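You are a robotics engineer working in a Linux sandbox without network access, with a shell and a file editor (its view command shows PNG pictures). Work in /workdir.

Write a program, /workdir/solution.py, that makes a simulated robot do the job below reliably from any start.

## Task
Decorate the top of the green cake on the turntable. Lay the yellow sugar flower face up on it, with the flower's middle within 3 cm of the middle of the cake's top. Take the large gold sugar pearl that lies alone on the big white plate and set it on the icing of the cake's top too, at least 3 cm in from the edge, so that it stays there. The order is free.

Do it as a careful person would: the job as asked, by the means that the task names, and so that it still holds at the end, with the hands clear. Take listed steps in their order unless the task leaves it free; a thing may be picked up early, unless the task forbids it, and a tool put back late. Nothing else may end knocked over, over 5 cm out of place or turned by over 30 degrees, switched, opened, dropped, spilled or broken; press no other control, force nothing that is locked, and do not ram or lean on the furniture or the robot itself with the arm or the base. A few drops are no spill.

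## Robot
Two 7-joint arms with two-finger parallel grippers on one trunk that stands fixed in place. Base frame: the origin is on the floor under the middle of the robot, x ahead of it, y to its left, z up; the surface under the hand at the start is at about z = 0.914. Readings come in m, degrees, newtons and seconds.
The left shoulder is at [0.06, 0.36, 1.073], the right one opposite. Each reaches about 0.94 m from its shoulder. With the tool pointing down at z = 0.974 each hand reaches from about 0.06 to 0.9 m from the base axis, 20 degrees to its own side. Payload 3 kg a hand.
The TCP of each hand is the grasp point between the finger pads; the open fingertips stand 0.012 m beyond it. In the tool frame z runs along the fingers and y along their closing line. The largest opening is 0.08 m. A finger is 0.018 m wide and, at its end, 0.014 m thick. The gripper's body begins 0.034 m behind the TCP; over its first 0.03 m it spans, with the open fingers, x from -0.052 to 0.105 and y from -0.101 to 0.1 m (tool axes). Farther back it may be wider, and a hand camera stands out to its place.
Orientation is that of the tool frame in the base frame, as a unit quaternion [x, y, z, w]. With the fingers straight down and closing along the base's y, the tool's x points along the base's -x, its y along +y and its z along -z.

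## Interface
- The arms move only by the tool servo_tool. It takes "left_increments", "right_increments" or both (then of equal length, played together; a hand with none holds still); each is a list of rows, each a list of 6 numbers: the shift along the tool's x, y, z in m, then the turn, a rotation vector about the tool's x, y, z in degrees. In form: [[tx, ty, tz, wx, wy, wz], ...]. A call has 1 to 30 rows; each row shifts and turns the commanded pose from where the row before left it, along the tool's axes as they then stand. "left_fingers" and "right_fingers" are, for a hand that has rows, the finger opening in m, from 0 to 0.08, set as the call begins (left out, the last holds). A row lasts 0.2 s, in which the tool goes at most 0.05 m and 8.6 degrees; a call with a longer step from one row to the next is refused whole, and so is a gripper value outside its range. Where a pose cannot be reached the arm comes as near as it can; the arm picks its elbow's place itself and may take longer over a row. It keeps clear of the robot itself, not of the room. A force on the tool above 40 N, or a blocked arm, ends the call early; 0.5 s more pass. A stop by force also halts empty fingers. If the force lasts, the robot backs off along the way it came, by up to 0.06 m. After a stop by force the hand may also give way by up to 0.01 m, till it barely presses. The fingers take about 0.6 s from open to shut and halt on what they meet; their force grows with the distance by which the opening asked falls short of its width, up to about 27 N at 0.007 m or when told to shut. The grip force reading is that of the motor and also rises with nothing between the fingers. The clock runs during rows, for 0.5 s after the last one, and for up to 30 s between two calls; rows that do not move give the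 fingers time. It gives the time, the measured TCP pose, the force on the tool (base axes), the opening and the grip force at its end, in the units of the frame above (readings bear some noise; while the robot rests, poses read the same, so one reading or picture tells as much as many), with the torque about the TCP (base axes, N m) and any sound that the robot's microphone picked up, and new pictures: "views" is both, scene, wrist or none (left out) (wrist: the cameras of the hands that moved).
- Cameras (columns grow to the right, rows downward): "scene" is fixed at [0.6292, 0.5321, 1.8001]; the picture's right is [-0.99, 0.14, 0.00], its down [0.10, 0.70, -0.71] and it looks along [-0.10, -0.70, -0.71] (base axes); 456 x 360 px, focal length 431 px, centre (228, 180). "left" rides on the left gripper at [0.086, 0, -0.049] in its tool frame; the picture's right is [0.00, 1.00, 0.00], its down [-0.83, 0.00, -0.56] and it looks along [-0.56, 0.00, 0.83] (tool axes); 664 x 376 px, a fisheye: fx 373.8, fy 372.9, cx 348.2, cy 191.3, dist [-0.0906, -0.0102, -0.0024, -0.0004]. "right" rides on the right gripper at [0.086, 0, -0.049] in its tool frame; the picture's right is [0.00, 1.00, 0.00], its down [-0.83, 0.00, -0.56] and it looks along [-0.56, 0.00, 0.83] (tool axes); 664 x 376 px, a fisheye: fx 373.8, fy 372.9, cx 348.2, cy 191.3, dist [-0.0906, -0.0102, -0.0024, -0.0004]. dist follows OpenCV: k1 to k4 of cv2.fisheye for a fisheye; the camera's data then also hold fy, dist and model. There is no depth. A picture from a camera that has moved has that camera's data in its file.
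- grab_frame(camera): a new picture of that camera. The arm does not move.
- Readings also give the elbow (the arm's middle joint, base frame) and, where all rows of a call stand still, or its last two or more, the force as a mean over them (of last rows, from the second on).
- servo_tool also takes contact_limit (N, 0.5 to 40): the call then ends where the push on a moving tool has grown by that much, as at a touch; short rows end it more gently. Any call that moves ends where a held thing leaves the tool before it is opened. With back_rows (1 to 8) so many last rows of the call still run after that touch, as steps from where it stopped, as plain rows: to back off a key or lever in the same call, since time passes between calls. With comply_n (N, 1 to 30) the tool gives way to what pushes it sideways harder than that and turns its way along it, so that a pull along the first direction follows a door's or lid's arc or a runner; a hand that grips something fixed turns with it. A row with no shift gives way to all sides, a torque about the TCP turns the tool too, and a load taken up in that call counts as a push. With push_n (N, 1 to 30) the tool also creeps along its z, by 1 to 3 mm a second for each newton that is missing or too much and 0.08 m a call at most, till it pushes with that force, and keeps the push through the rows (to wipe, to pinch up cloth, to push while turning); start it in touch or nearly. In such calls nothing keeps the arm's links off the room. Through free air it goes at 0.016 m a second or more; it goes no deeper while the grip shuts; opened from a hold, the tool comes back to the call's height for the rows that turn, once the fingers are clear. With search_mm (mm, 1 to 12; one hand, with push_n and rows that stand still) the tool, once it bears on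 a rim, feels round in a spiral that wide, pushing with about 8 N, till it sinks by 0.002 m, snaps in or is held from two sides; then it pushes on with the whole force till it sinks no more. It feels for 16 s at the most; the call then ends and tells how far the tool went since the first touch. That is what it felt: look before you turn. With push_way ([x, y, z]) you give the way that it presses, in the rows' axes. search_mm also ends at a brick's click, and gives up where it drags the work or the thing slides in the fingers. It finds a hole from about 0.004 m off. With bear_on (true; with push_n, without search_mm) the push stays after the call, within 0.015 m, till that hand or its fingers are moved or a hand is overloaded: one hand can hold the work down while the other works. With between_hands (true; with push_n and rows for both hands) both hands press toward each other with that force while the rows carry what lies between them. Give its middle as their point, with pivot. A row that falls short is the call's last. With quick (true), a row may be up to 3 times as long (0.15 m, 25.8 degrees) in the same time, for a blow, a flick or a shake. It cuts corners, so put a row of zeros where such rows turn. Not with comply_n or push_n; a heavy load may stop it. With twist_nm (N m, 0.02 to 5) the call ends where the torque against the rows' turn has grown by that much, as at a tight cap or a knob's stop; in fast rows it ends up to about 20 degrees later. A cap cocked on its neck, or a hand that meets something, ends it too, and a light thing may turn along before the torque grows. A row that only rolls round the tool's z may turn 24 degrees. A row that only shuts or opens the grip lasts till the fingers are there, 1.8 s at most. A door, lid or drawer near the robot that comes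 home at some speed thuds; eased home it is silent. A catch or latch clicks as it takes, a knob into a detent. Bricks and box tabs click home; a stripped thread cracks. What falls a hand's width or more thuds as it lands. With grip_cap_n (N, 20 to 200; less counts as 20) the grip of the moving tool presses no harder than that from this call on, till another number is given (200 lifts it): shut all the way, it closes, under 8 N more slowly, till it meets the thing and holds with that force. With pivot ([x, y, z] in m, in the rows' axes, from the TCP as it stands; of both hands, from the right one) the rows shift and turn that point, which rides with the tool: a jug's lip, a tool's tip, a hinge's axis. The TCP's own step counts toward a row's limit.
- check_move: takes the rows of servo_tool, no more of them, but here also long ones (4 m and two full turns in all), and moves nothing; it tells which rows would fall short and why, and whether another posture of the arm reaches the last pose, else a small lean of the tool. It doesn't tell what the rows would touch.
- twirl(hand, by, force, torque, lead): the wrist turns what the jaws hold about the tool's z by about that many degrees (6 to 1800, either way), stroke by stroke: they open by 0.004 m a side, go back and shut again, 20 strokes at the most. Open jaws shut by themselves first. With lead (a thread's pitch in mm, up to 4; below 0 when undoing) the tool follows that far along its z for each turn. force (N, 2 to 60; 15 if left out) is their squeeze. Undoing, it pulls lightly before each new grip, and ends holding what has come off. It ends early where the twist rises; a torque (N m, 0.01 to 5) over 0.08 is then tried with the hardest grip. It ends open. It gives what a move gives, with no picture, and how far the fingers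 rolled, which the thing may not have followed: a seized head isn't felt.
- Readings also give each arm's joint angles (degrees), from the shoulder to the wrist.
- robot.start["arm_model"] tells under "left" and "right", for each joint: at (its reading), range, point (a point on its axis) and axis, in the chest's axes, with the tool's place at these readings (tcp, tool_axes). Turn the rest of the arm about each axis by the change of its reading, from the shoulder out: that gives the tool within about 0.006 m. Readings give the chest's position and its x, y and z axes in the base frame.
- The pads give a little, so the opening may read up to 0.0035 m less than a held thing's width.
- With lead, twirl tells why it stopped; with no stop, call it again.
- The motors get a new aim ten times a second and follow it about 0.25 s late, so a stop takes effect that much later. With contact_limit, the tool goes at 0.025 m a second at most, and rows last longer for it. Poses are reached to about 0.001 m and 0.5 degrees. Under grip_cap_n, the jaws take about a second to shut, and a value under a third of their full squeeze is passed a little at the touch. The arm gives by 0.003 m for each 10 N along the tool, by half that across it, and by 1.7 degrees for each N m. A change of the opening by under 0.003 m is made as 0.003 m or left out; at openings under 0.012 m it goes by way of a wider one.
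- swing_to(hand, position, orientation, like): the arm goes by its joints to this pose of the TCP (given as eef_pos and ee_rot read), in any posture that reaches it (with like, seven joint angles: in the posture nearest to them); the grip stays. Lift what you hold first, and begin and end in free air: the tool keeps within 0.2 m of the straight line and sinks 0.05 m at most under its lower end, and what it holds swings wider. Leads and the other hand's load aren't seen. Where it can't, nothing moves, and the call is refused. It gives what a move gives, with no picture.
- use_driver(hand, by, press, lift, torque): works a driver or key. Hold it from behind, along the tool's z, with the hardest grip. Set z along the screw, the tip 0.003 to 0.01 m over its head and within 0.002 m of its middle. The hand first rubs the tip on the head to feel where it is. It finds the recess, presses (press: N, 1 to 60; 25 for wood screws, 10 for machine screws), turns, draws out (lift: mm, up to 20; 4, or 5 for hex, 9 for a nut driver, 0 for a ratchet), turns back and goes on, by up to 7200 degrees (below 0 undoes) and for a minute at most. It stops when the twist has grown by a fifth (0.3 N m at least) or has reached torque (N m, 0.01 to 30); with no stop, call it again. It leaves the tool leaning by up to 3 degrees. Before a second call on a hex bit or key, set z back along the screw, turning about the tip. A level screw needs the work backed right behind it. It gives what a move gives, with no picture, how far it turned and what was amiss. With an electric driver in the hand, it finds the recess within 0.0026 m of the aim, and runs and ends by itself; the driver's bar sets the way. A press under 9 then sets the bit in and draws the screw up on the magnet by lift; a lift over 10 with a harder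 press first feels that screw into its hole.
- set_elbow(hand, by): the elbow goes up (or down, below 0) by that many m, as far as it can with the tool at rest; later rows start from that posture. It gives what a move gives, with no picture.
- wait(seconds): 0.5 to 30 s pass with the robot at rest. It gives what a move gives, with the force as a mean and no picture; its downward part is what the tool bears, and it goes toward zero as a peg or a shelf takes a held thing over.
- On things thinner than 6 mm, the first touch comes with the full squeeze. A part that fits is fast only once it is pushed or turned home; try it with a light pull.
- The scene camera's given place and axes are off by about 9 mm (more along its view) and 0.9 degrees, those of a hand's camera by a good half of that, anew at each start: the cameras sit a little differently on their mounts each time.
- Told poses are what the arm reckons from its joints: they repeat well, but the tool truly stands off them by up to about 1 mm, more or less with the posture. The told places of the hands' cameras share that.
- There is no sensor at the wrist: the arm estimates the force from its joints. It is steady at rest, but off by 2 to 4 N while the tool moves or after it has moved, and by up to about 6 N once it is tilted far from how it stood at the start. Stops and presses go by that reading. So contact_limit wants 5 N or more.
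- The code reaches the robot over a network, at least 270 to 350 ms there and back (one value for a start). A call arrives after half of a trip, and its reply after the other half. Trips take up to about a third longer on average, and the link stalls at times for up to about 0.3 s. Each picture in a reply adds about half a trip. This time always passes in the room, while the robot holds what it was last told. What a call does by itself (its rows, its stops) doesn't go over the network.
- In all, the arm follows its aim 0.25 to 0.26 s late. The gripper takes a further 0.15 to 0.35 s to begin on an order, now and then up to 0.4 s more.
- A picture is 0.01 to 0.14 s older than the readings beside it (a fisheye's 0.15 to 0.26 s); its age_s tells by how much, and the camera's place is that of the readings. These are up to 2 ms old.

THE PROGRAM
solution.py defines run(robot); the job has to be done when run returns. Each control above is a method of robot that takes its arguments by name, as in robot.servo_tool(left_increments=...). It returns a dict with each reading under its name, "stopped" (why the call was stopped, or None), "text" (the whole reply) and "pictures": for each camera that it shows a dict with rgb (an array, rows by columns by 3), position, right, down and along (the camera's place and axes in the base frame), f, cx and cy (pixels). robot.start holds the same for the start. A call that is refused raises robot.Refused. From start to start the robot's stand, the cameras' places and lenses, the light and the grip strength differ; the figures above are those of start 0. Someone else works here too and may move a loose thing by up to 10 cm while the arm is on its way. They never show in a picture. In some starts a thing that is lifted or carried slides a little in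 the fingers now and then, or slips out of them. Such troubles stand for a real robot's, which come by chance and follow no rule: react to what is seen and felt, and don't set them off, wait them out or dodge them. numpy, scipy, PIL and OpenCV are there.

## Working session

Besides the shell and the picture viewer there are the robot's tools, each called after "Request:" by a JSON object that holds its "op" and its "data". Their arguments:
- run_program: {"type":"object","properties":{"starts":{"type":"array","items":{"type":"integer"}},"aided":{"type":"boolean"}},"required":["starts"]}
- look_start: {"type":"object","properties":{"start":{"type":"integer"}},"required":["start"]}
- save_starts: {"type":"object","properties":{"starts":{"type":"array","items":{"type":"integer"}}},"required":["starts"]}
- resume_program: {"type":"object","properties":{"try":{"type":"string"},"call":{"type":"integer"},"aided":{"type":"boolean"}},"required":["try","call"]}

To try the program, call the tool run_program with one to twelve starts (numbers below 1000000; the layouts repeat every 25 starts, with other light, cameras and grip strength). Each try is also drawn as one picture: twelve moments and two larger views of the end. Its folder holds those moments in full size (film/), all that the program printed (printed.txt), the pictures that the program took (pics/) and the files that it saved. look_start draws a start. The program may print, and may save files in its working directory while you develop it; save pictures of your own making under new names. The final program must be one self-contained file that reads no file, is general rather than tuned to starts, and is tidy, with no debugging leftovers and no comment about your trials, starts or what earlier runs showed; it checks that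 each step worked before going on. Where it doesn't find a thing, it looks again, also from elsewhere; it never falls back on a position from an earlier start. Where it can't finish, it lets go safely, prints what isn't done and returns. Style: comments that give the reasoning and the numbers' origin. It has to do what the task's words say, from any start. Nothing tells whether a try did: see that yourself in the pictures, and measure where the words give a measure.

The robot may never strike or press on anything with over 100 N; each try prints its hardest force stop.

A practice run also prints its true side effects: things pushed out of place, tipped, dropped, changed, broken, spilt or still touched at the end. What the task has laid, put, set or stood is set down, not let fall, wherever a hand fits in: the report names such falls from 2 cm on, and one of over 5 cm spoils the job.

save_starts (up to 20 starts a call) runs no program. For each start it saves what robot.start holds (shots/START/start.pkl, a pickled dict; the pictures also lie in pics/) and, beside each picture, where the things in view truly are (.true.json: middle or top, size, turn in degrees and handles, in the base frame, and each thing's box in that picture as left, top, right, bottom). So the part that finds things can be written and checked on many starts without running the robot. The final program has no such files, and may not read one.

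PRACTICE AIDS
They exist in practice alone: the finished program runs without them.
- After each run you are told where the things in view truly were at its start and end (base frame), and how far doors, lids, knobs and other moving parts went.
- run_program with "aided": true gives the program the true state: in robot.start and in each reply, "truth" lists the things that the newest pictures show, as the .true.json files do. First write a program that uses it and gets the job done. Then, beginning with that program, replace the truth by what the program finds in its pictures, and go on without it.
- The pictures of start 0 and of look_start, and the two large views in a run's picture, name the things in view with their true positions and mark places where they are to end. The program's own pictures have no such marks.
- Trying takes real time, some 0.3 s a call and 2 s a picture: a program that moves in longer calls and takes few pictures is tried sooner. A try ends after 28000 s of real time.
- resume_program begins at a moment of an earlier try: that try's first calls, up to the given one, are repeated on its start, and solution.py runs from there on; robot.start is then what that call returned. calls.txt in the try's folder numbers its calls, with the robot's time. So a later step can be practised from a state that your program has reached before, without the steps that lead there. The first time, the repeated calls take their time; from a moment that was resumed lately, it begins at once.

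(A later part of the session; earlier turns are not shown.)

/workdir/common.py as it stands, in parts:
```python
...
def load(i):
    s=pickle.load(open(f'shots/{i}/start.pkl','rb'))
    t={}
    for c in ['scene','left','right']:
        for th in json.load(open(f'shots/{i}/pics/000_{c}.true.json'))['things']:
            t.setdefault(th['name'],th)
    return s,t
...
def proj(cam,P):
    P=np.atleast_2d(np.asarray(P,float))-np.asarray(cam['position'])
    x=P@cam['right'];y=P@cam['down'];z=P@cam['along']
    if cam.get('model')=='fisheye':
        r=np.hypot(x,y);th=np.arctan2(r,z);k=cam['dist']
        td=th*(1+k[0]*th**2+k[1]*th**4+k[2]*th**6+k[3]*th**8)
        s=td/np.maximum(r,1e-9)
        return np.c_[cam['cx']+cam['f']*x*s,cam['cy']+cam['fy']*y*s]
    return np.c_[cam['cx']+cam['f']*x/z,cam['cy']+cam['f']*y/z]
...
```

View /tmp/a.png

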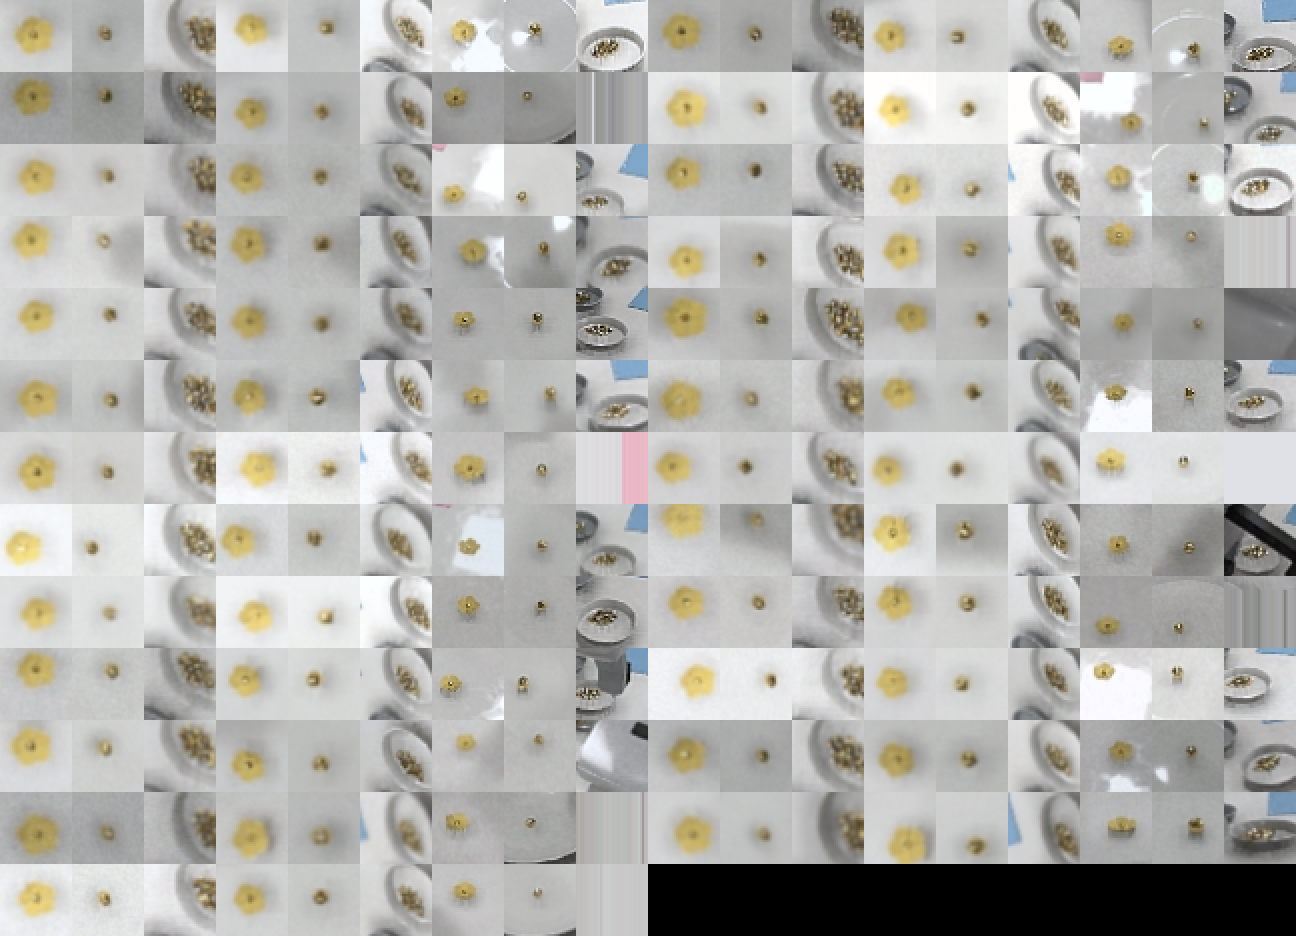

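```bash
cd /workdir; cat > dev/p1_head.py <<'E'
"""Lay the yellow sugar flower and the large gold pearl on top of the green cake.

The right hand does the work, guided by its own camera; the left one stands aside.
1. The camera's seat on the hand is calibrated from several views of the pearl.
2. The cake's middle, radius and height are fitted to its outline.
3. Each decoration is found, pinched, carried in under the wall cupboard with the hand leaning
   back, lowered until the icing is felt, let go, and then measured where it lies.
Lengths are in m and angles in degrees, in the base frame unless a comment says otherwise.
"""
from dataclasses import dataclass

import cv2
import numpy as np
from scipy import ndimage
from scipy.optimize import least_squares
from scipy.spatial import cKDTree
from scipy.spatial.transform import Rotation

# From the robot's description.
COUNTER_Z = 0.914
SHOULDER = np.array([0.06, -0.36, 1.073])
CAMERA_SEAT = np.array([0.086, 0.0, -0.049])                     # tool frame
CAMERA_AXES = Rotation.from_euler("y", -34.1, degrees=True).as_matrix() @ np.array(
    [[0.0, -1.0, 0.0], [1.0, 0.0, 0.0], [0.0, 0.0, 1.0]])         # columns: right, down, along
HEEL = np.array([0.009, 0.0, 0.012])   # tool frame: the fingertip's lowest edge when leaning back
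UP = np.array([0.0, 0.0, 1.0])

# The turntable's platter, as measured against the cake: its top lies 0.155 under the cake's,
# and its rim stands out by 0.055, plus 0.01 as the cake need not be centred on it.
PLATTER_DROP = 0.155
PLATTER_OVERHANG = 0.065


@dataclass(frozen=True)
class Decoration:
    name: str
    radius: float        # measured
    seen_height: float   # height of its visible outline over what it lies on
    held_width: tuple    # finger readings that fit it; the pads give by up to 0.0035
    opening: float       # 0.01 of play on either side
    pick_lean: float
    place_lean: float


# The wall cupboard hangs 0.19 over the cake's top and reaches 0.015 past its middle. The wrist
# (radius 0.046) clears it by 0.025 with the place leans. The pick leans are as near to them as
# leaves the hand camera over a plate's rim (0.02), so the flower arrives almost level.
FLOWER = Decoration("flower", 0.016, 0.006, (0.022, 0.034), 0.052, 20.0, 27.0)
PEARL = Decoration("pearl", 0.007, 0.007, (0.009, 0.016), 0.034, 14.0, 19.0)


class Setback(Exception):
    """A step did not work out; looking again and starting over may mend it."""


class CannotFinish(Exception):
    """There is no point in another attempt."""


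def norm(vector):
    return np.linalg.norm(vector, axis=-1)


def unit(vector):
    return vector / np.linalg.norm(vector, axis=-1, keepdims=True)


def heading(yaw):
    return np.array([np.cos(np.radians(yaw)), np.sin(np.radians(yaw)), 0.0])


def bearing(point):
    """The yaw at which the right arm points at a place."""
    return np.degrees(np.arctan2(point[1] - SHOULDER[1], point[0] - SHOULDER[0]))


def attitude(yaw, lean):
    """Tool axes with the closing line level and the fingers tipped forward by `lean`."""
    return Rotation.from_euler("ZY", [yaw, 180.0 - lean], degrees=True).as_matrix()


def viewpoint(target, distance, yaw, lean, right=0.0, down=0.0):
    """Tool pose that shows `target` at these angles off the picture's centre."""
    axes = attitude(yaw, lean)
    sight = unit(np.array([np.tan(np.radians(right)), np.tan(np.radians(down)), 1.0]))
    return target - axes @ (distance * CAMERA_AXES @ sight + CAMERA_SEAT), axes


def meeting_point(origins, rays):
    """The point nearest to all rays, and its greatest distance from any of them."""
    across = [np.eye(3) - np.outer(ray, ray) for ray in rays]
    point = np.linalg.solve(sum(across), sum(a @ o for a, o in zip(across, origins)))
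    return point, max(norm(a @ (point - o)) for a, o in zip(across, origins))


E
cat > dev/p2_see.py <<'E'
# ---------------------------------------------------------------- seeing

def white_of(picture):
    """A camera's colour cast: most of what it sees at the start is white counter and wall."""
    pixels = picture["rgb"].reshape(-1, 3).astype(np.float32)
    pixels = pixels[(pixels.min(axis=1) > 50) & (pixels.max(axis=1) < 248)]
    return np.median(pixels / pixels.mean(axis=1, keepdims=True), axis=0)


class View:
    """One picture, white-balanced, with its camera's geometry."""

    def __init__(self, picture, white, seat_error=None):
        self.centre = np.array([picture["cx"], picture["cy"]])
        self.focal = np.array([picture["f"], picture.get("fy", picture["f"])])
        self.fisheye = picture["dist"] if picture.get("model") == "fisheye" else None
        self.told_origin = np.array(picture["position"], float)
        self.told_axes = np.column_stack([picture[k] for k in ("right", "down", "along")])
        self.reseat(np.zeros(6) if seat_error is None else seat_error)
        rgb = cv2.GaussianBlur(picture["rgb"].astype(np.float32) / white, (0, 0), 0.7)
        red, green, blue = cv2.split(rgb)
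        # Colour ratios do not change with shade; the 12 keeps the grain of dark pixels out.
        # Flower and pearl: warmth about 0.5, greenness -0.15. Icing: 0.3 and +0.18. White: 0, 0.
        self.light = (red + green) / 2
        self.warmth = (self.light - blue) / (self.light + 12)
        self.greenness = (green - red) / (green + 12)

    def reseat(self, seat_error):
        """Apply the camera's offset on its mount (shift, rotation vector; camera axes)."""
        self.origin = self.told_origin + self.told_axes @ seat_error[:3]
        self.axes = self.told_axes @ Rotation.from_rotvec(seat_error[3:]).as_matrix()

    def _bent(self, angle):
        return angle * np.polyval([*self.fisheye[::-1], 1.0], angle ** 2)

    def pixels(self, points):
        local = (points - self.origin) @ self.axes
        off_axis = np.maximum(norm(local[..., :2]), 1e-9)
        angle = np.minimum(np.arctan2(off_axis, local[..., 2]), 1.4)
        radius = np.tan(angle) if self.fisheye is None else self._bent(angle)
        return self.centre + self.focal * local[..., :2] * (radius / off_axis)[..., None]

    def rays(self, pixels):
        flat = (pixels - self.centre) / self.focal
        radius = np.maximum(norm(flat), 1e-9)
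        angles = np.linspace(0.0, 1.4, 500)
        angle = np.interp(radius, np.tan(angles) if self.fisheye is None else self._bent(angles),
                          angles)
        sideways = flat * (np.sin(angle) / radius)[..., None]
        return np.concatenate([sideways, np.cos(angle)[..., None]], axis=-1) @ self.axes.T

    def on_level(self, rays, z):
        return self.origin + rays * ((z - self.origin[2]) / rays[..., 2])[..., None]

    def sample(self, image, points):
        """The image's values at a grid of points in space; NaN outside the picture."""
        return cv2.remap(image, self.pixels(points).astype(np.float32), None, cv2.INTER_LINEAR,
                         borderValue=np.nan)

    def inside(self, pixels, margin):
        size = np.array(self.light.shape[::-1])
        return np.all((pixels >= margin) & (pixels < size - margin), axis=-1)

    def gold(self):
        """Yellow or gold, as against icing (greener) and orange paint or pink (redder)."""
        return (self.warmth > 0.2) & (self.greenness > -0.45) & (self.greenness < 0.06)

    def cake_outline(self):
        """Pixels along the edge of the largest green patch, or None if there is no large one."""
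        green = ((self.greenness > 0.07) & (self.warmth > 0.1)).astype(np.uint8)
        green = cv2.morphologyEx(green, cv2.MORPH_OPEN, np.ones((5, 5), np.uint8))
        contours, _ = cv2.findContours(green, cv2.RETR_EXTERNAL, cv2.CHAIN_APPROX_NONE)
        largest = max(contours, key=cv2.contourArea, default=None)
        if largest is None or cv2.contourArea(largest) < 1500:   # 0.2 wide at 2 m; no sponge is
            return None
        return largest[:, 0].astype(float)


@dataclass
class Cake:
    top: np.ndarray      # the middle of its top
    radius: float

    def support(self, view, ray):
        """Height of what a ray lands on: the cake's top, the platter or the counter."""
        for z, radius in ((self.top[2], self.radius),
                          (self.top[2] - PLATTER_DROP, self.radius + PLATTER_OVERHANG)):
            if view.origin[2] > z and self.off_middle(view.on_level(ray, z)) < radius:
                return z
        return COUNTER_Z

    def off_middle(self, point):
        return norm(point[..., :2] - self.top[:2])

    def carries(self, point):
        return self.off_middle(point) < self.radius and point[2] > self.top[2] - 0.02


def cake_tangents(view):
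    """Outward normals of planes through the camera that graze the cake's sides or top rim."""
    outline = view.cake_outline()
    if outline is None:
        return np.empty((0, 3))
    rays = view.rays(outline)
    ahead = unit(rays.mean(axis=0))
    side = unit(np.cross(ahead, UP))
    angles = np.radians(np.arange(0, 360, 3))
    outward = np.outer(np.cos(angles), side) + np.outer(np.sin(angles), np.cross(side, ahead))
    extent = (rays / (rays @ ahead)[:, None]) @ outward.T
    touch = extent.argmax(axis=0)
    normals = unit(outward - extent.max(axis=0)[:, None] * ahead)
    usable = view.inside(outline[touch], 4) & (normals[:, 2] > 0)
    if view.fisheye is not None:
        # The fingers hide what lies over 17 degrees down the picture (4 spare for the seat).
        local = rays[touch] @ view.axes
        usable &= np.degrees(np.arctan2(local[:, 1], local[:, 2])) < 13
    return normals[usable]


def fit_cake(views, known=None):
    """The upright cylinder that all tangent planes touch; of a `known` one only the place.

    Returns it with the typical gap between planes and cylinder, or (None, inf).
    """
    normals = [cake_tangents(view) for view in views]
    offsets = np.concatenate([n @ view.origin for n, view in zip(normals, views)])
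    normals = np.vstack(normals)
    if len(normals) < 8 or normals[:, 1].max() < 0.3 or normals[:, 1].min() > -0.3:
        return None, np.inf
    system = np.column_stack([normals, norm(normals[:, :2])])      # times (x, y, z, radius)
    if known:
        offsets = offsets - system[:, 2:] @ [known.top[2], known.radius]
        system = system[:, :2]
    first = np.linalg.lstsq(system, offsets, rcond=None)[0]
    fit = least_squares(lambda p: system @ p - offsets, first, loss="soft_l1", f_scale=0.001)
    x, y, z, radius = [*fit.x, known.top[2], known.radius] if known else fit.x
    return Cake(np.array([x, y, z]), radius), np.median(np.abs(fit.fun))


def spot(view, thing, cake):
    """Places where the picture may show the decoration, the likeliest first."""
    labels, count = ndimage.label(view.gold())
    found = []
    for index, box in enumerate(ndimage.find_objects(labels), 1):
        rows, columns = np.nonzero(ndimage.binary_fill_holes(labels[box] == index))
        if len(rows) < 6:
            continue
        rows, columns = rows + box[0].start, columns + box[1].start
        rays = view.rays(np.column_stack([columns, rows]))
        ray = unit(rays.mean(axis=0))
        if ray[2] > -0.25:
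            continue
        place = view.on_level(ray, cake.support(view, ray) + thing.seen_height)
        # A disc's radius is twice the standard deviation of its points along an axis.
        spread = np.sqrt(np.maximum(np.linalg.eigvalsh(np.cov(rays.T)), 1e-12))
        short, long = 2 * spread[1:] * norm(place - view.origin) / thing.radius
        # The flower looks flatter from the side; blur swells or wears down a far pearl.
        if thing is FLOWER:
            fits = 0.75 < long < 1.3 and short > 0.55 * -ray[2] \
                and np.median(view.warmth[rows, columns]) > 0.36
        else:
            fits = 0.55 < long < 1.5 and short > 0.55 * long
        if fits:
            found.append((abs(np.log(long)) + 3 * clutter(view, place, thing.radius), place))
    return [place for _, place in sorted(found, key=lambda entry: entry[0])]


def polar_grid(centre, first, second, radii, count=90):
    angles = np.linspace(0, 2 * np.pi, count, endpoint=False)
    spokes = np.outer(np.cos(angles), first) + np.outer(np.sin(angles), second)
    return angles, centre + spokes[:, None, :] * radii[None, :, None]


def clutter(view, place, radius):
    """How much of a ring round a thing differs from plain ground: 0 where it lies alone."""
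    _, ring = polar_grid(place, heading(0), heading(90), np.linspace(0.01, 0.04, 8) + radius)
    ring = ring[None, view.inside(view.pixels(ring), 1)]
    if ring.size == 0:
        return 1.0
    light, warmth = view.sample(view.light, ring), view.sample(view.warmth, ring)
    return np.mean((np.abs(warmth - np.median(warmth)) > 0.1)
                   | (np.abs(np.log((light + 1) / (np.median(light) + 1))) > 0.3))


def edge_radii(view, grid, radii):
    """Along each spoke of a polar grid, the last place that differs in colour from the ground."""
    colour = np.dstack([view.sample(view.warmth, grid), view.sample(view.greenness, grid)])
    if np.isnan(colour[:, :len(radii) * 3 // 4]).any():
        return None
    contrast = np.nan_to_num(norm(colour - np.nanmedian(colour[:, -6:], axis=(0, 1))))
    level = max(np.median(contrast[:, :len(radii) // 3]) / 2, 0.08)
    patches, _ = ndimage.label(contrast > level)
    joined = np.isin(patches, patches[:, :len(radii) // 4]) & (patches > 0)
    last = np.minimum(len(radii) - 1 - joined[:, ::-1].argmax(axis=1), len(radii) - 2)
    inner, outer = (contrast[np.arange(len(last)), last + step] for step in (0, 1))
    share = np.clip((inner - level) / np.maximum(inner - outer, 1e-6), 0, 1)
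    return radii[last] + share * (radii[1] - radii[0])


@dataclass
class Sighting:
    view: View
    place: np.ndarray        # on the line of sight, at the assumed height
    radius: float            # as it looks at that distance
    petal_yaw: float = 0.0   # the direction of one of the flower's five petals

    @property
    def ray(self):
        return unit(self.place - self.view.origin)


def measure(view, thing, place):
    """Fit the outline of a decoration near `place`; None if it has not the right shape."""
    radii = np.linspace(0.0, 1.8 * thing.radius, 48)
    for _ in range(3):
        if thing is FLOWER:          # its outline lies level, a ball's faces the camera
            first, second = heading(0), heading(90)
        else:
            first = unit(np.cross(place - view.origin, view.axes[:, 1]))
            second = unit(np.cross(place - view.origin, first))
        angles, grid = polar_grid(place, first, second, radii)
        edge = edge_radii(view, grid, radii)
        if edge is None:
            return None
        waves = np.column_stack([np.ones_like(angles)] + [
            wave(order * angles) for order in ((1, 5) if thing is FLOWER else (1,))
            for wave in (np.cos, np.sin)])
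        fit = least_squares(lambda p: (waves @ p - edge) / thing.radius,
                            np.linalg.lstsq(waves, edge, rcond=None)[0],
                            loss="cauchy", f_scale=0.06, x_scale=0.001)
        middle = place + fit.x[1] * first + fit.x[2] * second
        place = view.on_level(unit(middle - view.origin), place[2])
    if np.median(np.abs(fit.fun)) > 0.1 or not 0.7 < fit.x[0] / thing.radius < 1.25:
        return None
    petal_yaw = np.degrees(np.arctan2(fit.x[4], fit.x[3])) / 5 if thing is FLOWER else 0.0
    return Sighting(view, place, fit.x[0], petal_yaw)


def fit_seat(sightings):
    """The camera's offset on its mount that makes all sightings of one ball meet in a point.

    Returns the offset, the point and the greatest distance of a line of sight from it.
    """
    local = [s.ray @ s.view.axes for s in sightings]

    def misses(values):
        turn = Rotation.from_rotvec(values[3:6])
        return np.array([
            np.cross((values[6:] - s.view.told_origin) @ s.view.told_axes - values[:3],
                     turn.apply(ray)) for s, ray in zip(sightings, local)])

    # A line of sight is good to about 0.3 mm; the mount to 5 mm and 0.5 degrees, as described.
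    usual = np.array([0.005] * 3 + [np.radians(0.5)] * 3)
    fit = least_squares(lambda v: np.r_[misses(v).ravel() / 0.0003, v[:6] / usual],
                        np.r_[np.zeros(6), sightings[0].place], x_scale=0.005)
    return fit.x[:6], fit.x[6:], norm(misses(fit.x)).max()


E
cat dev/p1_head.py dev/p2_see.py > dev/see.py; cat > /tmp/m.py <<'E'
from common import load
import sys; sys.path.insert(0,'dev')
from see import *
print(CAMERA_AXES.round(2), attitude(0,20).round(2))
for i in range(25):
    s,t=load(i);fl=np.array(t['yellow sugar flower']['centre']);ck=np.array(t['cake top']['top'])
    V={c:View(p,white_of(p)) for c,p in s['pictures'].items()}
    cake,gap=fit_cake(list(V.values()))
    print(i,None if cake is None else (((cake.top-ck)*1000).round().tolist(),round(cake.radius,3),round(gap,4)),[len(cake_tangents(v)) for v in V.values()],end=' ')
    cake=Cake(ck,0.1)
    for th,tr in((FLOWER,fl),(PEARL,fl+[-.03,.21,.009])):
        print('|',end=' ')
        for c,v in V.items():
            L=spot(v,th,cake);print(c[0],[int(norm(p-tr)*1000) for p in L][:4],end=' ')
    print()
E
python3 - < /tmp/m.py
```

```text
[[ 0.   -0.83 -0.56]
 [ 1.    0.    0.  ]
 [ 0.   -0.56  0.83]] [[-0.94  0.    0.34]
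 [ 0.    1.    0.  ]
 [-0.34  0.   -0.94]]
0 ([-206.0, 679.0, 603.0], np.float64(-0.0), np.float64(0.0)) [63, 0, 0] | s [8] r [2] l [8] | s [12] r [247, 6, 169] l [8, 639] 
1 ([-729.0, -627.0, 814.0], np.float64(-0.0), np.float64(0.0)) [63, 0, 0] | s [23] r [10] l [5] | s [35] r [11, 164, 761] l [8, 176, 192] 
2 ([18.0, 10.0, -16.0], np.float64(0.103), np.float64(0.0004)) [63, 1, 0] | s [] r [3] l [5] | s [29, 594, 196] r [7] l [6] 
3 ([-258.0, 649.0, 635.0], np.float64(-0.0), np.float64(0.0)) [64, 0, 0] | s [6] r [11] l [7] | s [9] r [623] l [7, 172, 195] 
4 ([-669.0, 682.0, 448.0], np.float64(-0.0), np.float64(0.0)) [61, 0, 0] | s [] r [8] l [3] | s [178, 13] r [10] l [6] 
5 None [63, 0, 0] | s [10] r [3] l [2] | s [14] r [10, 260, 183] l [8, 171] 
6 None [58, 0, 0] | s [2] r [3] l [6] | s [6] r [255, 9] l [249, 7] 
7 ([-481.0, 719.0, 529.0], np.float64(0.0), np.float64(0.0)) [63, 0, 0] | s [] r [12] l [12] | s [7, 716] r [17] l [9] 
8 ([-511.0, 803.0, 933.0], np.float64(-0.0), np.float64(0.0)) [63, 0, 0] | s [10] r [3] l [5] | s [171, 13, 647, 773] r [254, 7] l [9] 
9 ([-590.0, 744.0, 464.0], np.float64(-0.0), np.float64(0.0)) [63, 0, 0] | s [] r [13] l [7] | s [21] r [12, 170] l [166, 10, 642] 
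10 ([-611.0, 602.0, 589.0], np.float64(-0.0), np.float64(0.0)) [63, 0, 0] | s [174] r [9] l [9] | s [173, 25, 790, 254] r [7] l [11] 
11 ([-610.0, -864.0, 584.0], np.float64(0.0), np.float64(0.0)) [61, 0, 0] | s [] r [5] l [7] | s [] r [255, 8] l [9, 178, 199, 207] 
12 ([-11.0, 4.0, 7.0], np.float64(0.099), np.float64(0.0007)) [63, 0, 1] | s [15] r [2] l [2] | s [] r [6, 928] l [6] 
13 ([1.0, -11.0, -17.0], np.float64(0.104), np.float64(0.0003)) [63, 0, 1] | s [20] r [5] l [9] | s [15] r [6, 174] l [12, 164] 
14 ([-368.0, 916.0, 867.0], np.float64(0.0), np.float64(0.0)) [63, 0, 0] | s [] r [2] l [5] | s [180, 694] r [9, 180] l [7] 
15 ([-276.0, 703.0, 593.0], np.float64(-0.0), np.float64(0.0)) [63, 0, 0] | s [] r [7] l [10] | s [10, 651] r [9, 165] l [12, 177] 
16 ([-0.0, 3.0, 22.0], np.float64(0.101), np.float64(0.0008)) [63, 0, 1] | s [21] r [9] l [3] | s [] r [13] l [6, 171, 625] 
17 ([-657.0, 558.0, 578.0], np.float64(-0.0), np.float64(0.0)) [63, 0, 0] | s [] r [6] l [14] | s [163, 13] r [11, 250, 177, 773] l [243, 11] 
18 ([-448.0, 783.0, 473.0], np.float64(-0.0), np.float64(0.0)) [63, 0, 0] | s [] r [4] l [4] | s [9] r [7] l [6] 
19 ([-732.0, -439.0, 413.0], np.float64(0.0), np.float64(0.0)) [63, 0, 0] | s [10] r [8] l [] | s [168] r [10, 165] l [251, 14] 
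20 ([-5.0, 21.0, 10.0], np.float64(0.087), np.float64(0.0038)) [63, 1, 1] | s [] r [17] l [8] | s [9] r [18, 628, 758] l [9, 168] 
21 ([-936.0, -656.0, 602.0], np.float64(0.0), np.float64(0.0)) [61, 0, 0] | s [] r [9] l [9] | s [31] r [239, 10, 169, 627] l [8, 169, 749, 305] 
22 ([-447.0, 758.0, 478.0], np.float64(0.0), np.float64(0.0)) [63, 0, 0] | s [] r [12] l [7] | s [23] r [21] l [10] 
23 ([-163.0, 705.0, 578.0], np.float64(-0.0), np.float64(0.0)) [63, 0, 0] | s [] r [3] l [4] | s [10, 760] r [257, 12, 983] l [255, 8] 
24 None [61, 1, 0] | s [130] r [9] l [15] | s [14, 659] r [16] l [14, 186, 216] 
```

```bash
cd /workdir; python3 - <<'E'
import re
s=open('dev/p2_see.py').read()
a=s.index('def clutter');b=s.index('def edge_radii')
s=s[:a]+'''def clutter(view, place, radius):
    """The share of the directions round a thing in which something else lies within 0.03."""
    _, ring = polar_grid(place, heading(0), heading(90), np.linspace(0.007, 0.03, 8) + radius, 36)
    light, warmth = np.log(view.sample(view.light, ring) + 12), view.sample(view.warmth, ring)
    seen = ~np.isnan(light).any(axis=1)
    if seen.sum() < 12:
        return 1.0
    light, warmth = light[seen], warmth[seen]
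    # Shadows fade by under 12 % in one such step of 3 mm; the edges of things are sharper.
    return np.mean((np.abs(warmth - np.median(warmth)) > 0.1).any(axis=1)
                   | (np.abs(np.diff(light, axis=1)) > 0.12).any(axis=1))


'''+s[b:]
s=s.replace("found.append((abs(np.log(long)) + 3 * clutter(view, place, thing.radius), place))","found.append((abs(np.log(long)) + 3 * clutter(view, place, thing.radius), place))\n            DBG.append((place, long, short, clutter(view, place, thing.radius), np.median(view.warmth[rows, columns]), np.median(view.greenness[rows, columns])))")
open('dev/see.py','w').write(open('dev/p1_head.py').read()+'DBG=[]\n'+s)
open('dev/p2_see.py','w').write(re.sub(r'\n +DBG.append.*','',s))
E
cat > /tmp/m.py <<'E'
from common import load
import sys; sys.path.insert(0,'dev')
from see import *
G=[];Bd=[];miss=[]
for i in range(25):
    s,t=load(i);fl=np.array(t['yellow sugar flower']['centre']);ck=np.array(t['cake top']['top'])
    V={c:View(p,white_of(p)) for c,p in s['pictures'].items()}
    pt,g=meeting_point([v.origin for v in V.values()],[unit(v.rays(v.cake_outline()).mean(0)) for v in V.values()])
    print(((pt-ck)*1000).round(),end='')
    cake=Cake(ck,0.1);tr=fl+[-.03,.21,.009]
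    for c in('right','left'):
        DBG.clear();L=spot(V[c],PEARL,cake)
        if not L or norm(L[0]-tr)>0.03: miss.append((i,c))
        for d in DBG: (G if norm(d[0]-tr)<0.03 else Bd).append(d[1:]+(norm(d[0]-tr),))
np.set_printoptions(precision=2,suppress=True)
print();print(miss);print(np.percentile(G,[0,10,50,90,100],axis=0));Bd=np.array(Bd);print(Bd[np.argsort(Bd[:,2])][:10])
E
python3 - < /tmp/m.py
```

```text
[  1.   3. -86.][ -9.   6. -76.][  25.    0. -107.][ -15.  -11. -100.][  2.   4. -86.][ -8.   2. -88.][-11.   7. -91.][  5.  -7. -88.][  5.   4. -84.][  27.   -4. -106.][ 12.  -4. -97.][-11.   3. -78.][  2.  13. -90.][  3.  -2. -90.][-13.  14. -79.][ -1.   3. -83.][  8.   8. -77.][ -4.   8. -87.][  5.   5. -99.][ -6.   1. -79.][ 18.  -0. -99.][ -5.   6. -95.][  8.   9. -79.][-10.   7. -80.][ -4.   6. -80.]
[(0, 'right'), (3, 'right'), (6, 'left'), (8, 'right'), (11, 'right'), (19, 'left'), (23, 'right'), (23, 'left')]
[[ 0.61  0.42  0.    0.21 -0.11  0.01]
 [ 0.72  0.61  0.    0.24 -0.1   0.01]
 [ 0.79  0.71  0.    0.27 -0.09  0.01]
 [ 0.83  0.76  0.    0.29 -0.08  0.01]
 [ 0.87  0.81  0.    0.3  -0.07  0.02]]
[[ 1.    0.55  0.    0.27 -0.32  0.26]
 [ 1.02  0.58  0.    0.25 -0.3   0.25]
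 [ 1.05  0.62  0.03  0.26 -0.32  0.26]
 [ 1.13  0.62  0.03  0.3  -0.35  0.25]
 [ 1.1   0.61  0.03  0.29 -0.35  0.26]
 [ 1.11  0.61  0.06  0.3  -0.34  0.24]
 [ 0.89  0.5   0.06  0.26 -0.33  0.25]
 [ 1.06  0.67  0.06  0.25 -0.28  0.26]
 [ 1.17  0.69  0.08  0.3  -0.33  0.26]
 [ 1.05  0.66  0.08  0.3  -0.36  0.25]]
```

```bash
cd /workdir; python3 - <<'E'
s=open('dev/p2_see.py').read()
s=s.replace("(self.warmth > 0.2) & (self.greenness > -0.45)","(self.warmth > 0.17) & (self.greenness > -0.45)")
s=s.replace("""            fits = 0.55 < long < 1.5 and short > 0.55 * long
        if fits:""","""            fits = 0.55 < long < 1.4 and short > 0.6 * long
        if fits and np.median(view.greenness[rows, columns]) > -0.25:   # a paint stain has -0.3""")
open('dev/p2_see.py','w').write(s)
E
cat > dev/p3_move.py <<'E'
# ---------------------------------------------------------------- moving

class Arm:
    """Straight moves of one hand, and its latest readings."""

    def __init__(self, robot, side):
        self.robot, self.side = robot, side
        self.reply = robot.start
        self.load = None     # the decoration in the fingers

    def read(self, name):
        return self.reply[f"{self.side}_{name}"]

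    @property
    def position(self):
        return np.array(self.read("eef_pos"))

    @property
    def axes(self):
        return Rotation.from_quat(self.read("ee_rot")).as_matrix()

    def _rows(self, position, axes, shares):
        """Rows that go these shares of the way from the present pose to the given one."""
        turn = Rotation.from_matrix(self.axes.T @ axes).as_rotvec()
        shift = self.axes.T @ (position - self.position)
        done = np.cumsum(shares) - shares
        return [np.r_[Rotation.from_rotvec(-turn * before).apply(shift * share),
                      np.degrees(turn) * share].tolist() for before, share in zip(done, shares)]

    def _play(self, rows, opening=None, **options):
        options[f"{self.side}_increments"] = rows
        if opening is not None:
            options[f"{self.side}_fingers"] = opening
        self.reply = self.robot.servo_tool(**options)
        if self.load and not self.holds(self.load):
            name, self.load = self.load.name, None
            raise Setback(f"the {name} slipped out of the fingers")

    def holds(self, thing):
        narrowest, widest = thing.held_width
        return narrowest < self.read("width") < widest and self.read("grasp_force") > 5

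    def reaches(self, position, axes):
        rows = self._rows(position, axes, np.full(8, 1 / 8))
        reply = self.robot.check_move(**{f"{self.side}_increments": rows})
        return reply

    def move(self, position, axes=None, speed=0.2, opening=None, **options):
        """Go straight to a pose, at most `speed` m and 35 degrees a second, easing in and out."""
        axes = self.axes if axes is None else axes
        angle = np.degrees(Rotation.from_matrix(self.axes.T @ axes).magnitude())
        seconds = max(norm(position - self.position) / speed, angle / 35)
        count = max(int(np.ceil(seconds / 0.2)), 1)
        shares = np.ones(count) if count < 3 else np.r_[0.3, 0.7, np.ones(count - 2), 0.7, 0.3]
        rows = self._rows(position, axes, shares / shares.sum())
        for first in range(0, len(rows), 30):
            self._play(rows[first:first + 30], opening, **options)
            if self.reply["stopped"]:
                raise Setback(f"a move was stopped: {self.reply['stopped']}")
        if norm(position - self.position) > 0.01:
            raise Setback("the arm fell short of a pose")

    def settle(self, position, axes):
        """Joint friction leaves the tool up to 1.5 mm off; a second small move halves that."""
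        if norm(position - self.position) > 0.0006:
            self.move(position, axes)

    def nudge(self, shift):
        """A tiny step, then rest; returns the upward force, which is steady only at rest."""
        self._play([[*(self.axes.T @ shift).tolist(), 0, 0, 0], [0] * 6, [0] * 6])
        return self.read("ft_force")[2]

    def grip(self):
        """Shut with the gentlest force there is, as sugar is brittle."""
        self._play([[0] * 6], 0.0, grip_cap_n=20)

    def release(self, opening):
        self.load = None
        self._play([[0] * 6], opening)


E
cat > dev/p4_job.py <<'E'
# ---------------------------------------------------------------- the job

class Decorator:
    def __init__(self, robot):
        self.robot = robot
        self.arm = Arm(robot, "right")
        self.whites = {name: white_of(p) for name, p in robot.start["pictures"].items()}
        self.seat_error = np.zeros(6)
        self.cake = None
        self.placed = {}     # decoration -> where it was last measured on the cake

    def look(self, camera="right"):
        picture = self.robot.grab_frame(camera=camera)["pictures"][camera]
        return View(picture, self.whites[camera], self.seat_error if camera == "right" else None)

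    def go(self, position, axes, **options):
        speed = 0.12 if self.arm.load else 0.2
        self.arm.move(position, axes, speed, **options)

    def look_at(self, target, distance, yaw, lean, right=0.0, down=0.0):
        self.go(*viewpoint(target, distance, yaw, lean, right, down))
        return self.look()

    def park_left_arm(self):
        Arm(self.robot, "left").move(np.array([0.33, 0.47, 1.36]), attitude(-20, 0))

    def guess_cake(self):
        views = [View(p, self.whites[n]) for n, p in self.robot.start["pictures"].items()]
        seen = [(v, v.rays(o)) for v in views if (o := v.cake_outline()) is not None]
        middle, _ = meeting_point([v.origin for v, _ in seen], [unit(r.mean(axis=0)) for _, r in seen])
        self.cake = Cake(middle + 0.09 * UP, 0.1)

    def calibrate(self):
        for _ in range(3):
            first = self.find(PEARL)
            sightings = [first]
            yaw = bearing(first.place)
            for distance, turn, lean, right, down in (
                    (0.15, -55, 18, 25, 0), (0.13, 0, -10, 0, -15), (0.15, 50, 18, -25, 0),
                    (0.22, 0, 28, 0, -15)):
                view = self.look_at(first.place, distance, yaw + turn, lean, right, down)
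                sightings.append(self.sight(view, PEARL, first.place, 0.03))
            if all(sightings):
                seat, point, miss = fit_seat(sightings)
                print("seat", seat[:3] * 1000, np.degrees(seat[3:]), point, miss, [s.radius for s in sightings])
                if miss < 0.001:
                    self.seat_error = seat
                    return
        raise CannotFinish("the camera could not be calibrated")

    def survey_cake(self):
        views = [self.look_at(self.cake.top, 0.36, 0, 25)]
        views.append(self.look_at(self.cake.top, 0.30, 25, 48, 0, 4))
        self.cake, gap = fit_cake(views)
        print("cake", self.cake, gap)
        views = [self.look_at(self.cake.top, 0.23, 0, 45, 0, 8)]
        views.append(self.view_cake())
        self.cake, gap = fit_cake(views)
        print("cake", self.cake, gap)

    def view_cake(self):
        return self.look_at(self.cake.top, 0.27, 0, 22)

    def sight(self, view, thing, expected, within):
        for place in sorted(spot(view, thing, self.cake), key=lambda p: norm(p - expected)):
            if norm(place - expected) < within + 0.015:
                place = view.on_level(unit(place - view.origin), expected[2])
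                sighting = measure(view, thing, place)
                if sighting:
                    return sighting
        return None

    def find(self, thing):
        for y in (-0.02, -0.3, 0.2):
            target = np.array([0.55, y, COUNTER_Z])
            view = self.look_at(target, 0.42, 0, 0, 0, -5)
            for place in spot(view, thing, self.cake)[:2]:
                close = self.look_at(place, 0.2, bearing(place), 0)
                sighting = self.sight(close, thing, place, 0.12)
                if sighting:
                    return sighting
        raise Setback(f"the {thing.name} is not to be seen")

    def grasp_pose(self, thing, place, yaw):
        axes = attitude(yaw, thing.pick_lean)
        heel = place - 0.006 * heading(yaw) + (0.0013 - thing.seen_height) * UP
        return heel - axes @ HEEL, axes

    def pick(self, thing):
        far = self.find(thing)
        yaw = bearing(far.place) - 10
        if thing is FLOWER:
            yaw = yaw + (far.petal_yaw - 90 - yaw + 18) % 36 - 18
        position, axes = self.grasp_pose(thing, far.place, yaw)
        self.go(position - 0.04 * axes[:, 2], axes, opening=thing.opening)
        near = self.sight(self.look(), thing, far.place, 0.01)
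        if near is None:
            raise Setback(f"the {thing.name} is no longer where it was")
        place, miss = meeting_point([far.view.origin, near.view.origin], [far.ray, near.ray])
        print(thing.name, "far", far.place, far.radius, far.petal_yaw, "near", near.place, near.radius, near.petal_yaw, "tri", place, miss, "yaw", yaw)
        if thing is FLOWER:
            place = far.place
        position, axes = self.grasp_pose(thing, place, yaw)
        self.arm.move(position - 0.012 * axes[:, 2], axes, speed=0.05)
        self.arm.move(position, axes, speed=0.015, contact_limit=5)
        self.arm.settle(position, axes)
        self.look()
        self.arm.grip()
        if not self.arm.holds(thing):
            self.arm.release(thing.opening)
            raise Setback(f"the fingers missed the {thing.name}")
        self.arm.load = thing
        foot = self.arm.axes.T @ (place - thing.seen_height * UP - self.arm.position)
        self.look()
        self.arm.move(position - 0.07 * axes[:, 2], axes, speed=0.06)
        return foot

    def put(self, thing, foot):
        axes = attitude(0, thing.place_lean)
        self.go(self.cake.top + [-0.25, 0, 0.045], axes)
        cake, gap = fit_cake([self.look()], self.cake)
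        print("recheck", cake, gap)
        target = self.cake.top + ([-0.013, 0, 0] if thing is FLOWER else [-0.048, -0.018, 0])
        position = target - axes @ foot
        self.arm.move(position + [-0.08, 0, 0.02], axes, speed=0.1)
        self.arm.move(position + 0.016 * UP, axes, speed=0.06)
        self.look()
        self.arm.move(position + 0.007 * UP, axes, speed=0.015, contact_limit=5)
        forces = [self.arm.nudge(-0.0008 * UP)]
        while self.arm.position[2] > position[2] - 0.004 and len(forces) < 20:
            forces.append(self.arm.nudge(-0.0008 * UP))
            if forces[-1] - min(forces[-4:]) > 1.5:
                break
        print("touch", thing.name, round(1000 * (self.arm.position[2] - position[2]), 1), forces)
        self.arm.release(thing.opening - 0.008)
        self.arm.move(self.arm.position - 0.022 * axes[:, 2], axes, speed=0.03)
        self.arm.move(self.arm.position + [-0.1, 0, 0.01], axes, speed=0.1)
        sighting = self.sight(self.view_cake(), thing, target + thing.seen_height * UP, 0.08)
        print("placed", sighting and (sighting.place, sighting.radius))

    def decorate(self):
        self.park_left_arm()
        self.guess_cake()
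        self.calibrate()
        self.survey_cake()
        for thing in (FLOWER, PEARL):
            for _ in range(3):
                try:
                    self.put(thing, self.pick(thing))
                    break
                except Setback as setback:
                    print("SETBACK", setback, self.arm.reply["stopped"], self.arm.position)
                    self.look(); self.look("scene")
                    self.arm.release(0.05)
                    self.arm.move(self.arm.position + [-0.03, 0, 0.03])
        print(self.arm.reaches(np.array([0.5, 0, 1.2]), attitude(0, 0)))
        print(self.arm.reaches(np.array([0.9, 0.4, 1.0]), attitude(0, 0)))


def run(robot):
    Decorator(robot).decorate()
E
cat > dev/p9_log.py <<'E'


# ---- development logging only
import pickle
np.set_printoptions(precision=4, suppress=True)
_run = run
class _Spy:
    def __init__(s, robot):
        s._r = robot; s.start = robot.start; s.Refused = robot.Refused; s.log = []; s.last = robot.start; s.seen = {}; s.n = 0
        s._truth(robot.start)
    def _truth(s, r):
        for t in r.get('truth') or []:
            if t['name'] in ('yellow sugar flower', 'large gold pearl', 'cake top'):
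                v = (t.get('centre', t.get('top')), t['yaw'], t.get('tilt'))
                if s.seen.get(t['name']) != v: print('   TRUTH', t['name'], v)
                s.seen[t['name']] = v
    def __getattr__(s, name):
        f = getattr(s._r, name)
        def call(**kw):
            r = f(**kw); s.n += 1
            if name == 'grab_frame':
                c = kw['camera']
                s.log.append((f'call {s.n}', c, r['pictures'][c], {k: v for k, v in s.last.items() if k not in ('pictures', 'arm_model')}, r.get('truth')))
                print('   pic', len(s.log) - 1, c); s._truth(r)
            elif 'right_eef_pos' in r:
                s.last = r
                extra = [l for l in r['text'].split('\n') if not l.startswith(('left', 'right', 'chest', 'clock'))]
                print(f"   .{s.n} t={r['clock']} {r['right_eef_pos']} F={r['right_ft_force']} w={r['right_width']} g={r['right_grasp_force']}", r['stopped'] or '', extra or '')
            return r
        return call
def run(robot):
    spy = _Spy(robot)
    try: _run(spy)
    finally: pickle.dump(spy.log, open('log.pkl', 'wb'))
E
cat > dev/build.sh <<'E'
#!/bin/sh
cd /workdir
cat dev/p1_head.py dev/p2_see.py dev/p3_move.py dev/p4_job.py > dev/prog.py
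if [ "$1" = final ]; then cp dev/prog.py solution.py; else cat dev/prog.py dev/p9_log.py > solution.py; fi
python3 -c "import ast;ast.parse(open('solution.py').read())"
E
chmod +x dev/build.sh; dev/build.sh
```

```text
(no output)
```

Request:
{"op": "run_program", "data": {"starts": [2], "aided": true}}

```text
start 2: the program ran to its end; ended at 148 s after 93 calls; force stops 0; side effects: flower broken; picture: runs/005_start2/film.png
truly, at the start (base frame, m): yellow sugar flower middle [0.54, -0.05, 0.918], turned -90.0 degrees; cake top top [0.835, -0.097, 1.197], turned -90.0 degrees; large gold pearl middle [0.51, 0.16, 0.927], turned -90.0 degrees
truly, at the end (base frame, m): yellow sugar flower middle [0.821, -0.095, 1.202], turned -126.0 degrees; cake top top [0.835, -0.097, 1.197], turned -91.0 degrees; large gold pearl middle [0.785, -0.112, 1.204], turned -131.0 degrees; green cake middle [0.835, -0.097, 1.122], turned -91.0 degrees; cake board middle [0.832, -0.099, 1.045], turned -91.0 degrees; turntable platter middle [0.831, -0.105, 1.037], turned to -0.6 degrees (shut 0.0, open 360.0); cake turntable middle [0.831, -0.105, 0.968], turned -90.0 degrees; third wall cupboard cupboard door middle [0.83, -0.089, 1.746], turned to 0.0 degrees (shut 0.0, open 94.0); small paint bowl middle [0.678, 0.079, 0.937], turned -90.0 degrees; pink icing comb middle [0.63, -0.2, 0.915], turned -90.0 degrees
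truly, parts that move: wide black brush bristles turns from 0 (shut) to 55 (open) degrees: 0.4 at the start, 0.4 to 0.4 on the way, 0.4 at the end; wooden paint brush bristles turns from 0 (shut) to 55 (open) degrees: 0.3 at the start, 0.3 to 0.3 on the way, 0.3 at the end; turntable platter turns from 0 (shut) to 360 (open) degrees: 0 at the start, -0.6 to 0.9 on the way, -0.6 at the end; fine red brush bristles turns from 0 (shut) to 55 (open) degrees: 0.3 at the start, 0.3 to 0.3 on the way, 0.3 at the end; top tool cabinet drawer slides from 0 (shut) to 475 (open) mm: 0 at the start, 0 to 0 on the way, 0 at the end; third wall cupboard cupboard door turns from 0 (shut) to 94 (open) degrees: 0 at the start, 0 to 0 on the way, 0 at the end
'third wall cupboard cupboard door', 'centre': [0.83, -0.089, 1.746], 'handles': [[0.783, -0.249, 1.495]], 'moves': 'turns', 'axis': [0.0, 0.0, -1.0], 'pivot': [0.821, 0.108, 1.747], 'now': 0.0, 'shut_open': [0.0, 94.0]}, {'name': 'small paint bowl', 'centre': [0.678, 0.079, 0.937], 'size': [0.09, 0.087, 0.046], 'yaw': -90.0, 'tilt': 0, 'foot_top_z': [0.914, 0.96]}, {'name': 'pink icing comb', 'centre': [0.63, -0.2, 0.915], 'size': [0.158, 0.082, 0.002], 'yaw': -90.0, 'tilt': 0, 'foot_top_z': [0.914, 0.916]}], 'pictures': {}}
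{'stopped': None, 'text': 'right hand would fall short: row 2, 3, 4, 5, 6, 7, 8 (row 2: the arm is stretched; short by 0.069 m and 2.0 degrees; no clear posture reaches the last pose from here)', 'right hand would fall short': 'row 2, 3, 4, 5, 6, 7, 8 (row 2: the arm is stretched; short by 0.069 m and 2.0 degrees; no clear posture reaches the last pose from here)', 'truth': [{'name': 'yellow sugar flower', 'centre': [0.821, -0.095, 1.202], 'size': [0.032, 0.03, 0.008], 'yaw': -126.0, 'tilt': 5, 'foot_top_z': [1.196, 1.208]}, {'name': 'cake top', 'top': [0.835, -0.097, 1.197], 'size': [0.136, 0.136], 'yaw': -91.0}, {'name': 'large gold pearl', 'centre': [0.785, -0.112, 1.204], 'size': [0.014, 0.014, 0.014], 'yaw': -131.0, 'tilt': 5, 'foot_top_z': [1.196, 1.212]}, {'name': 'green cake', 'centre': [0.835, -0.097, 1.122], 'size': [0.208, 0.208, 0.151], 'yaw': -91.0, 'tilt': 0, 'foot_top_z': [1.046, 1.197]}, {'name': 'cake board', 'centre': [0.832, -0.099, 1.045], 'size': [0.254, 0.254, 0.003], 'yaw': -91.0, 'tilt': 0, 'foot_top_z': [1.043, 1.046]}, {'name': 'turntable platter', 'centre': [0.831, -0.105, 1.037], 'handles': [[0.681, -0.103, 1.037]], 'moves': 'turns', 'axis': [0.0, 0.0, 1.0], 'pivot': [0.831, -0.105, 1.033], 'now': -0.6, 'shut_open': [0.0, 360.0]}, {'name': 'cake turntable', 'centre': [0.831, -0.105, 0.968], 'size': [0.184, 0.184, 0.108], 'yaw': -90.0, 'tilt': 0, 'foot_top_z': [0.914, 1.022]}, {'name': 'third wall cupboard cupboard door', 'centre': [0.83, -0.089, 1.746], 'handles': [[0.783, -0.249, 1.495]], 'moves': 'turns', 'axis': [0.0, 0.0, -1.0], 'pivot': [0.821, 0.108, 1.747], 'now': 0.0, 'shut_open': [0.0, 94.0]}, {'name': 'small paint bowl', 'centre': [0.678, 0.079, 0.937], 'size': [0.09, 0.087, 0.046], 'yaw': -90.0, 'tilt': 0, 'foot_top_z': [0.914, 0.96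]}, {'name': 'pink icing comb', 'centre': [0.63, -0.2, 0.915], 'size': [0.158, 0.082, 0.002], 'yaw': -90.0, 'tilt': 0, 'foot_top_z': [0.914, 0.916]}], 'pictures': {}}
```

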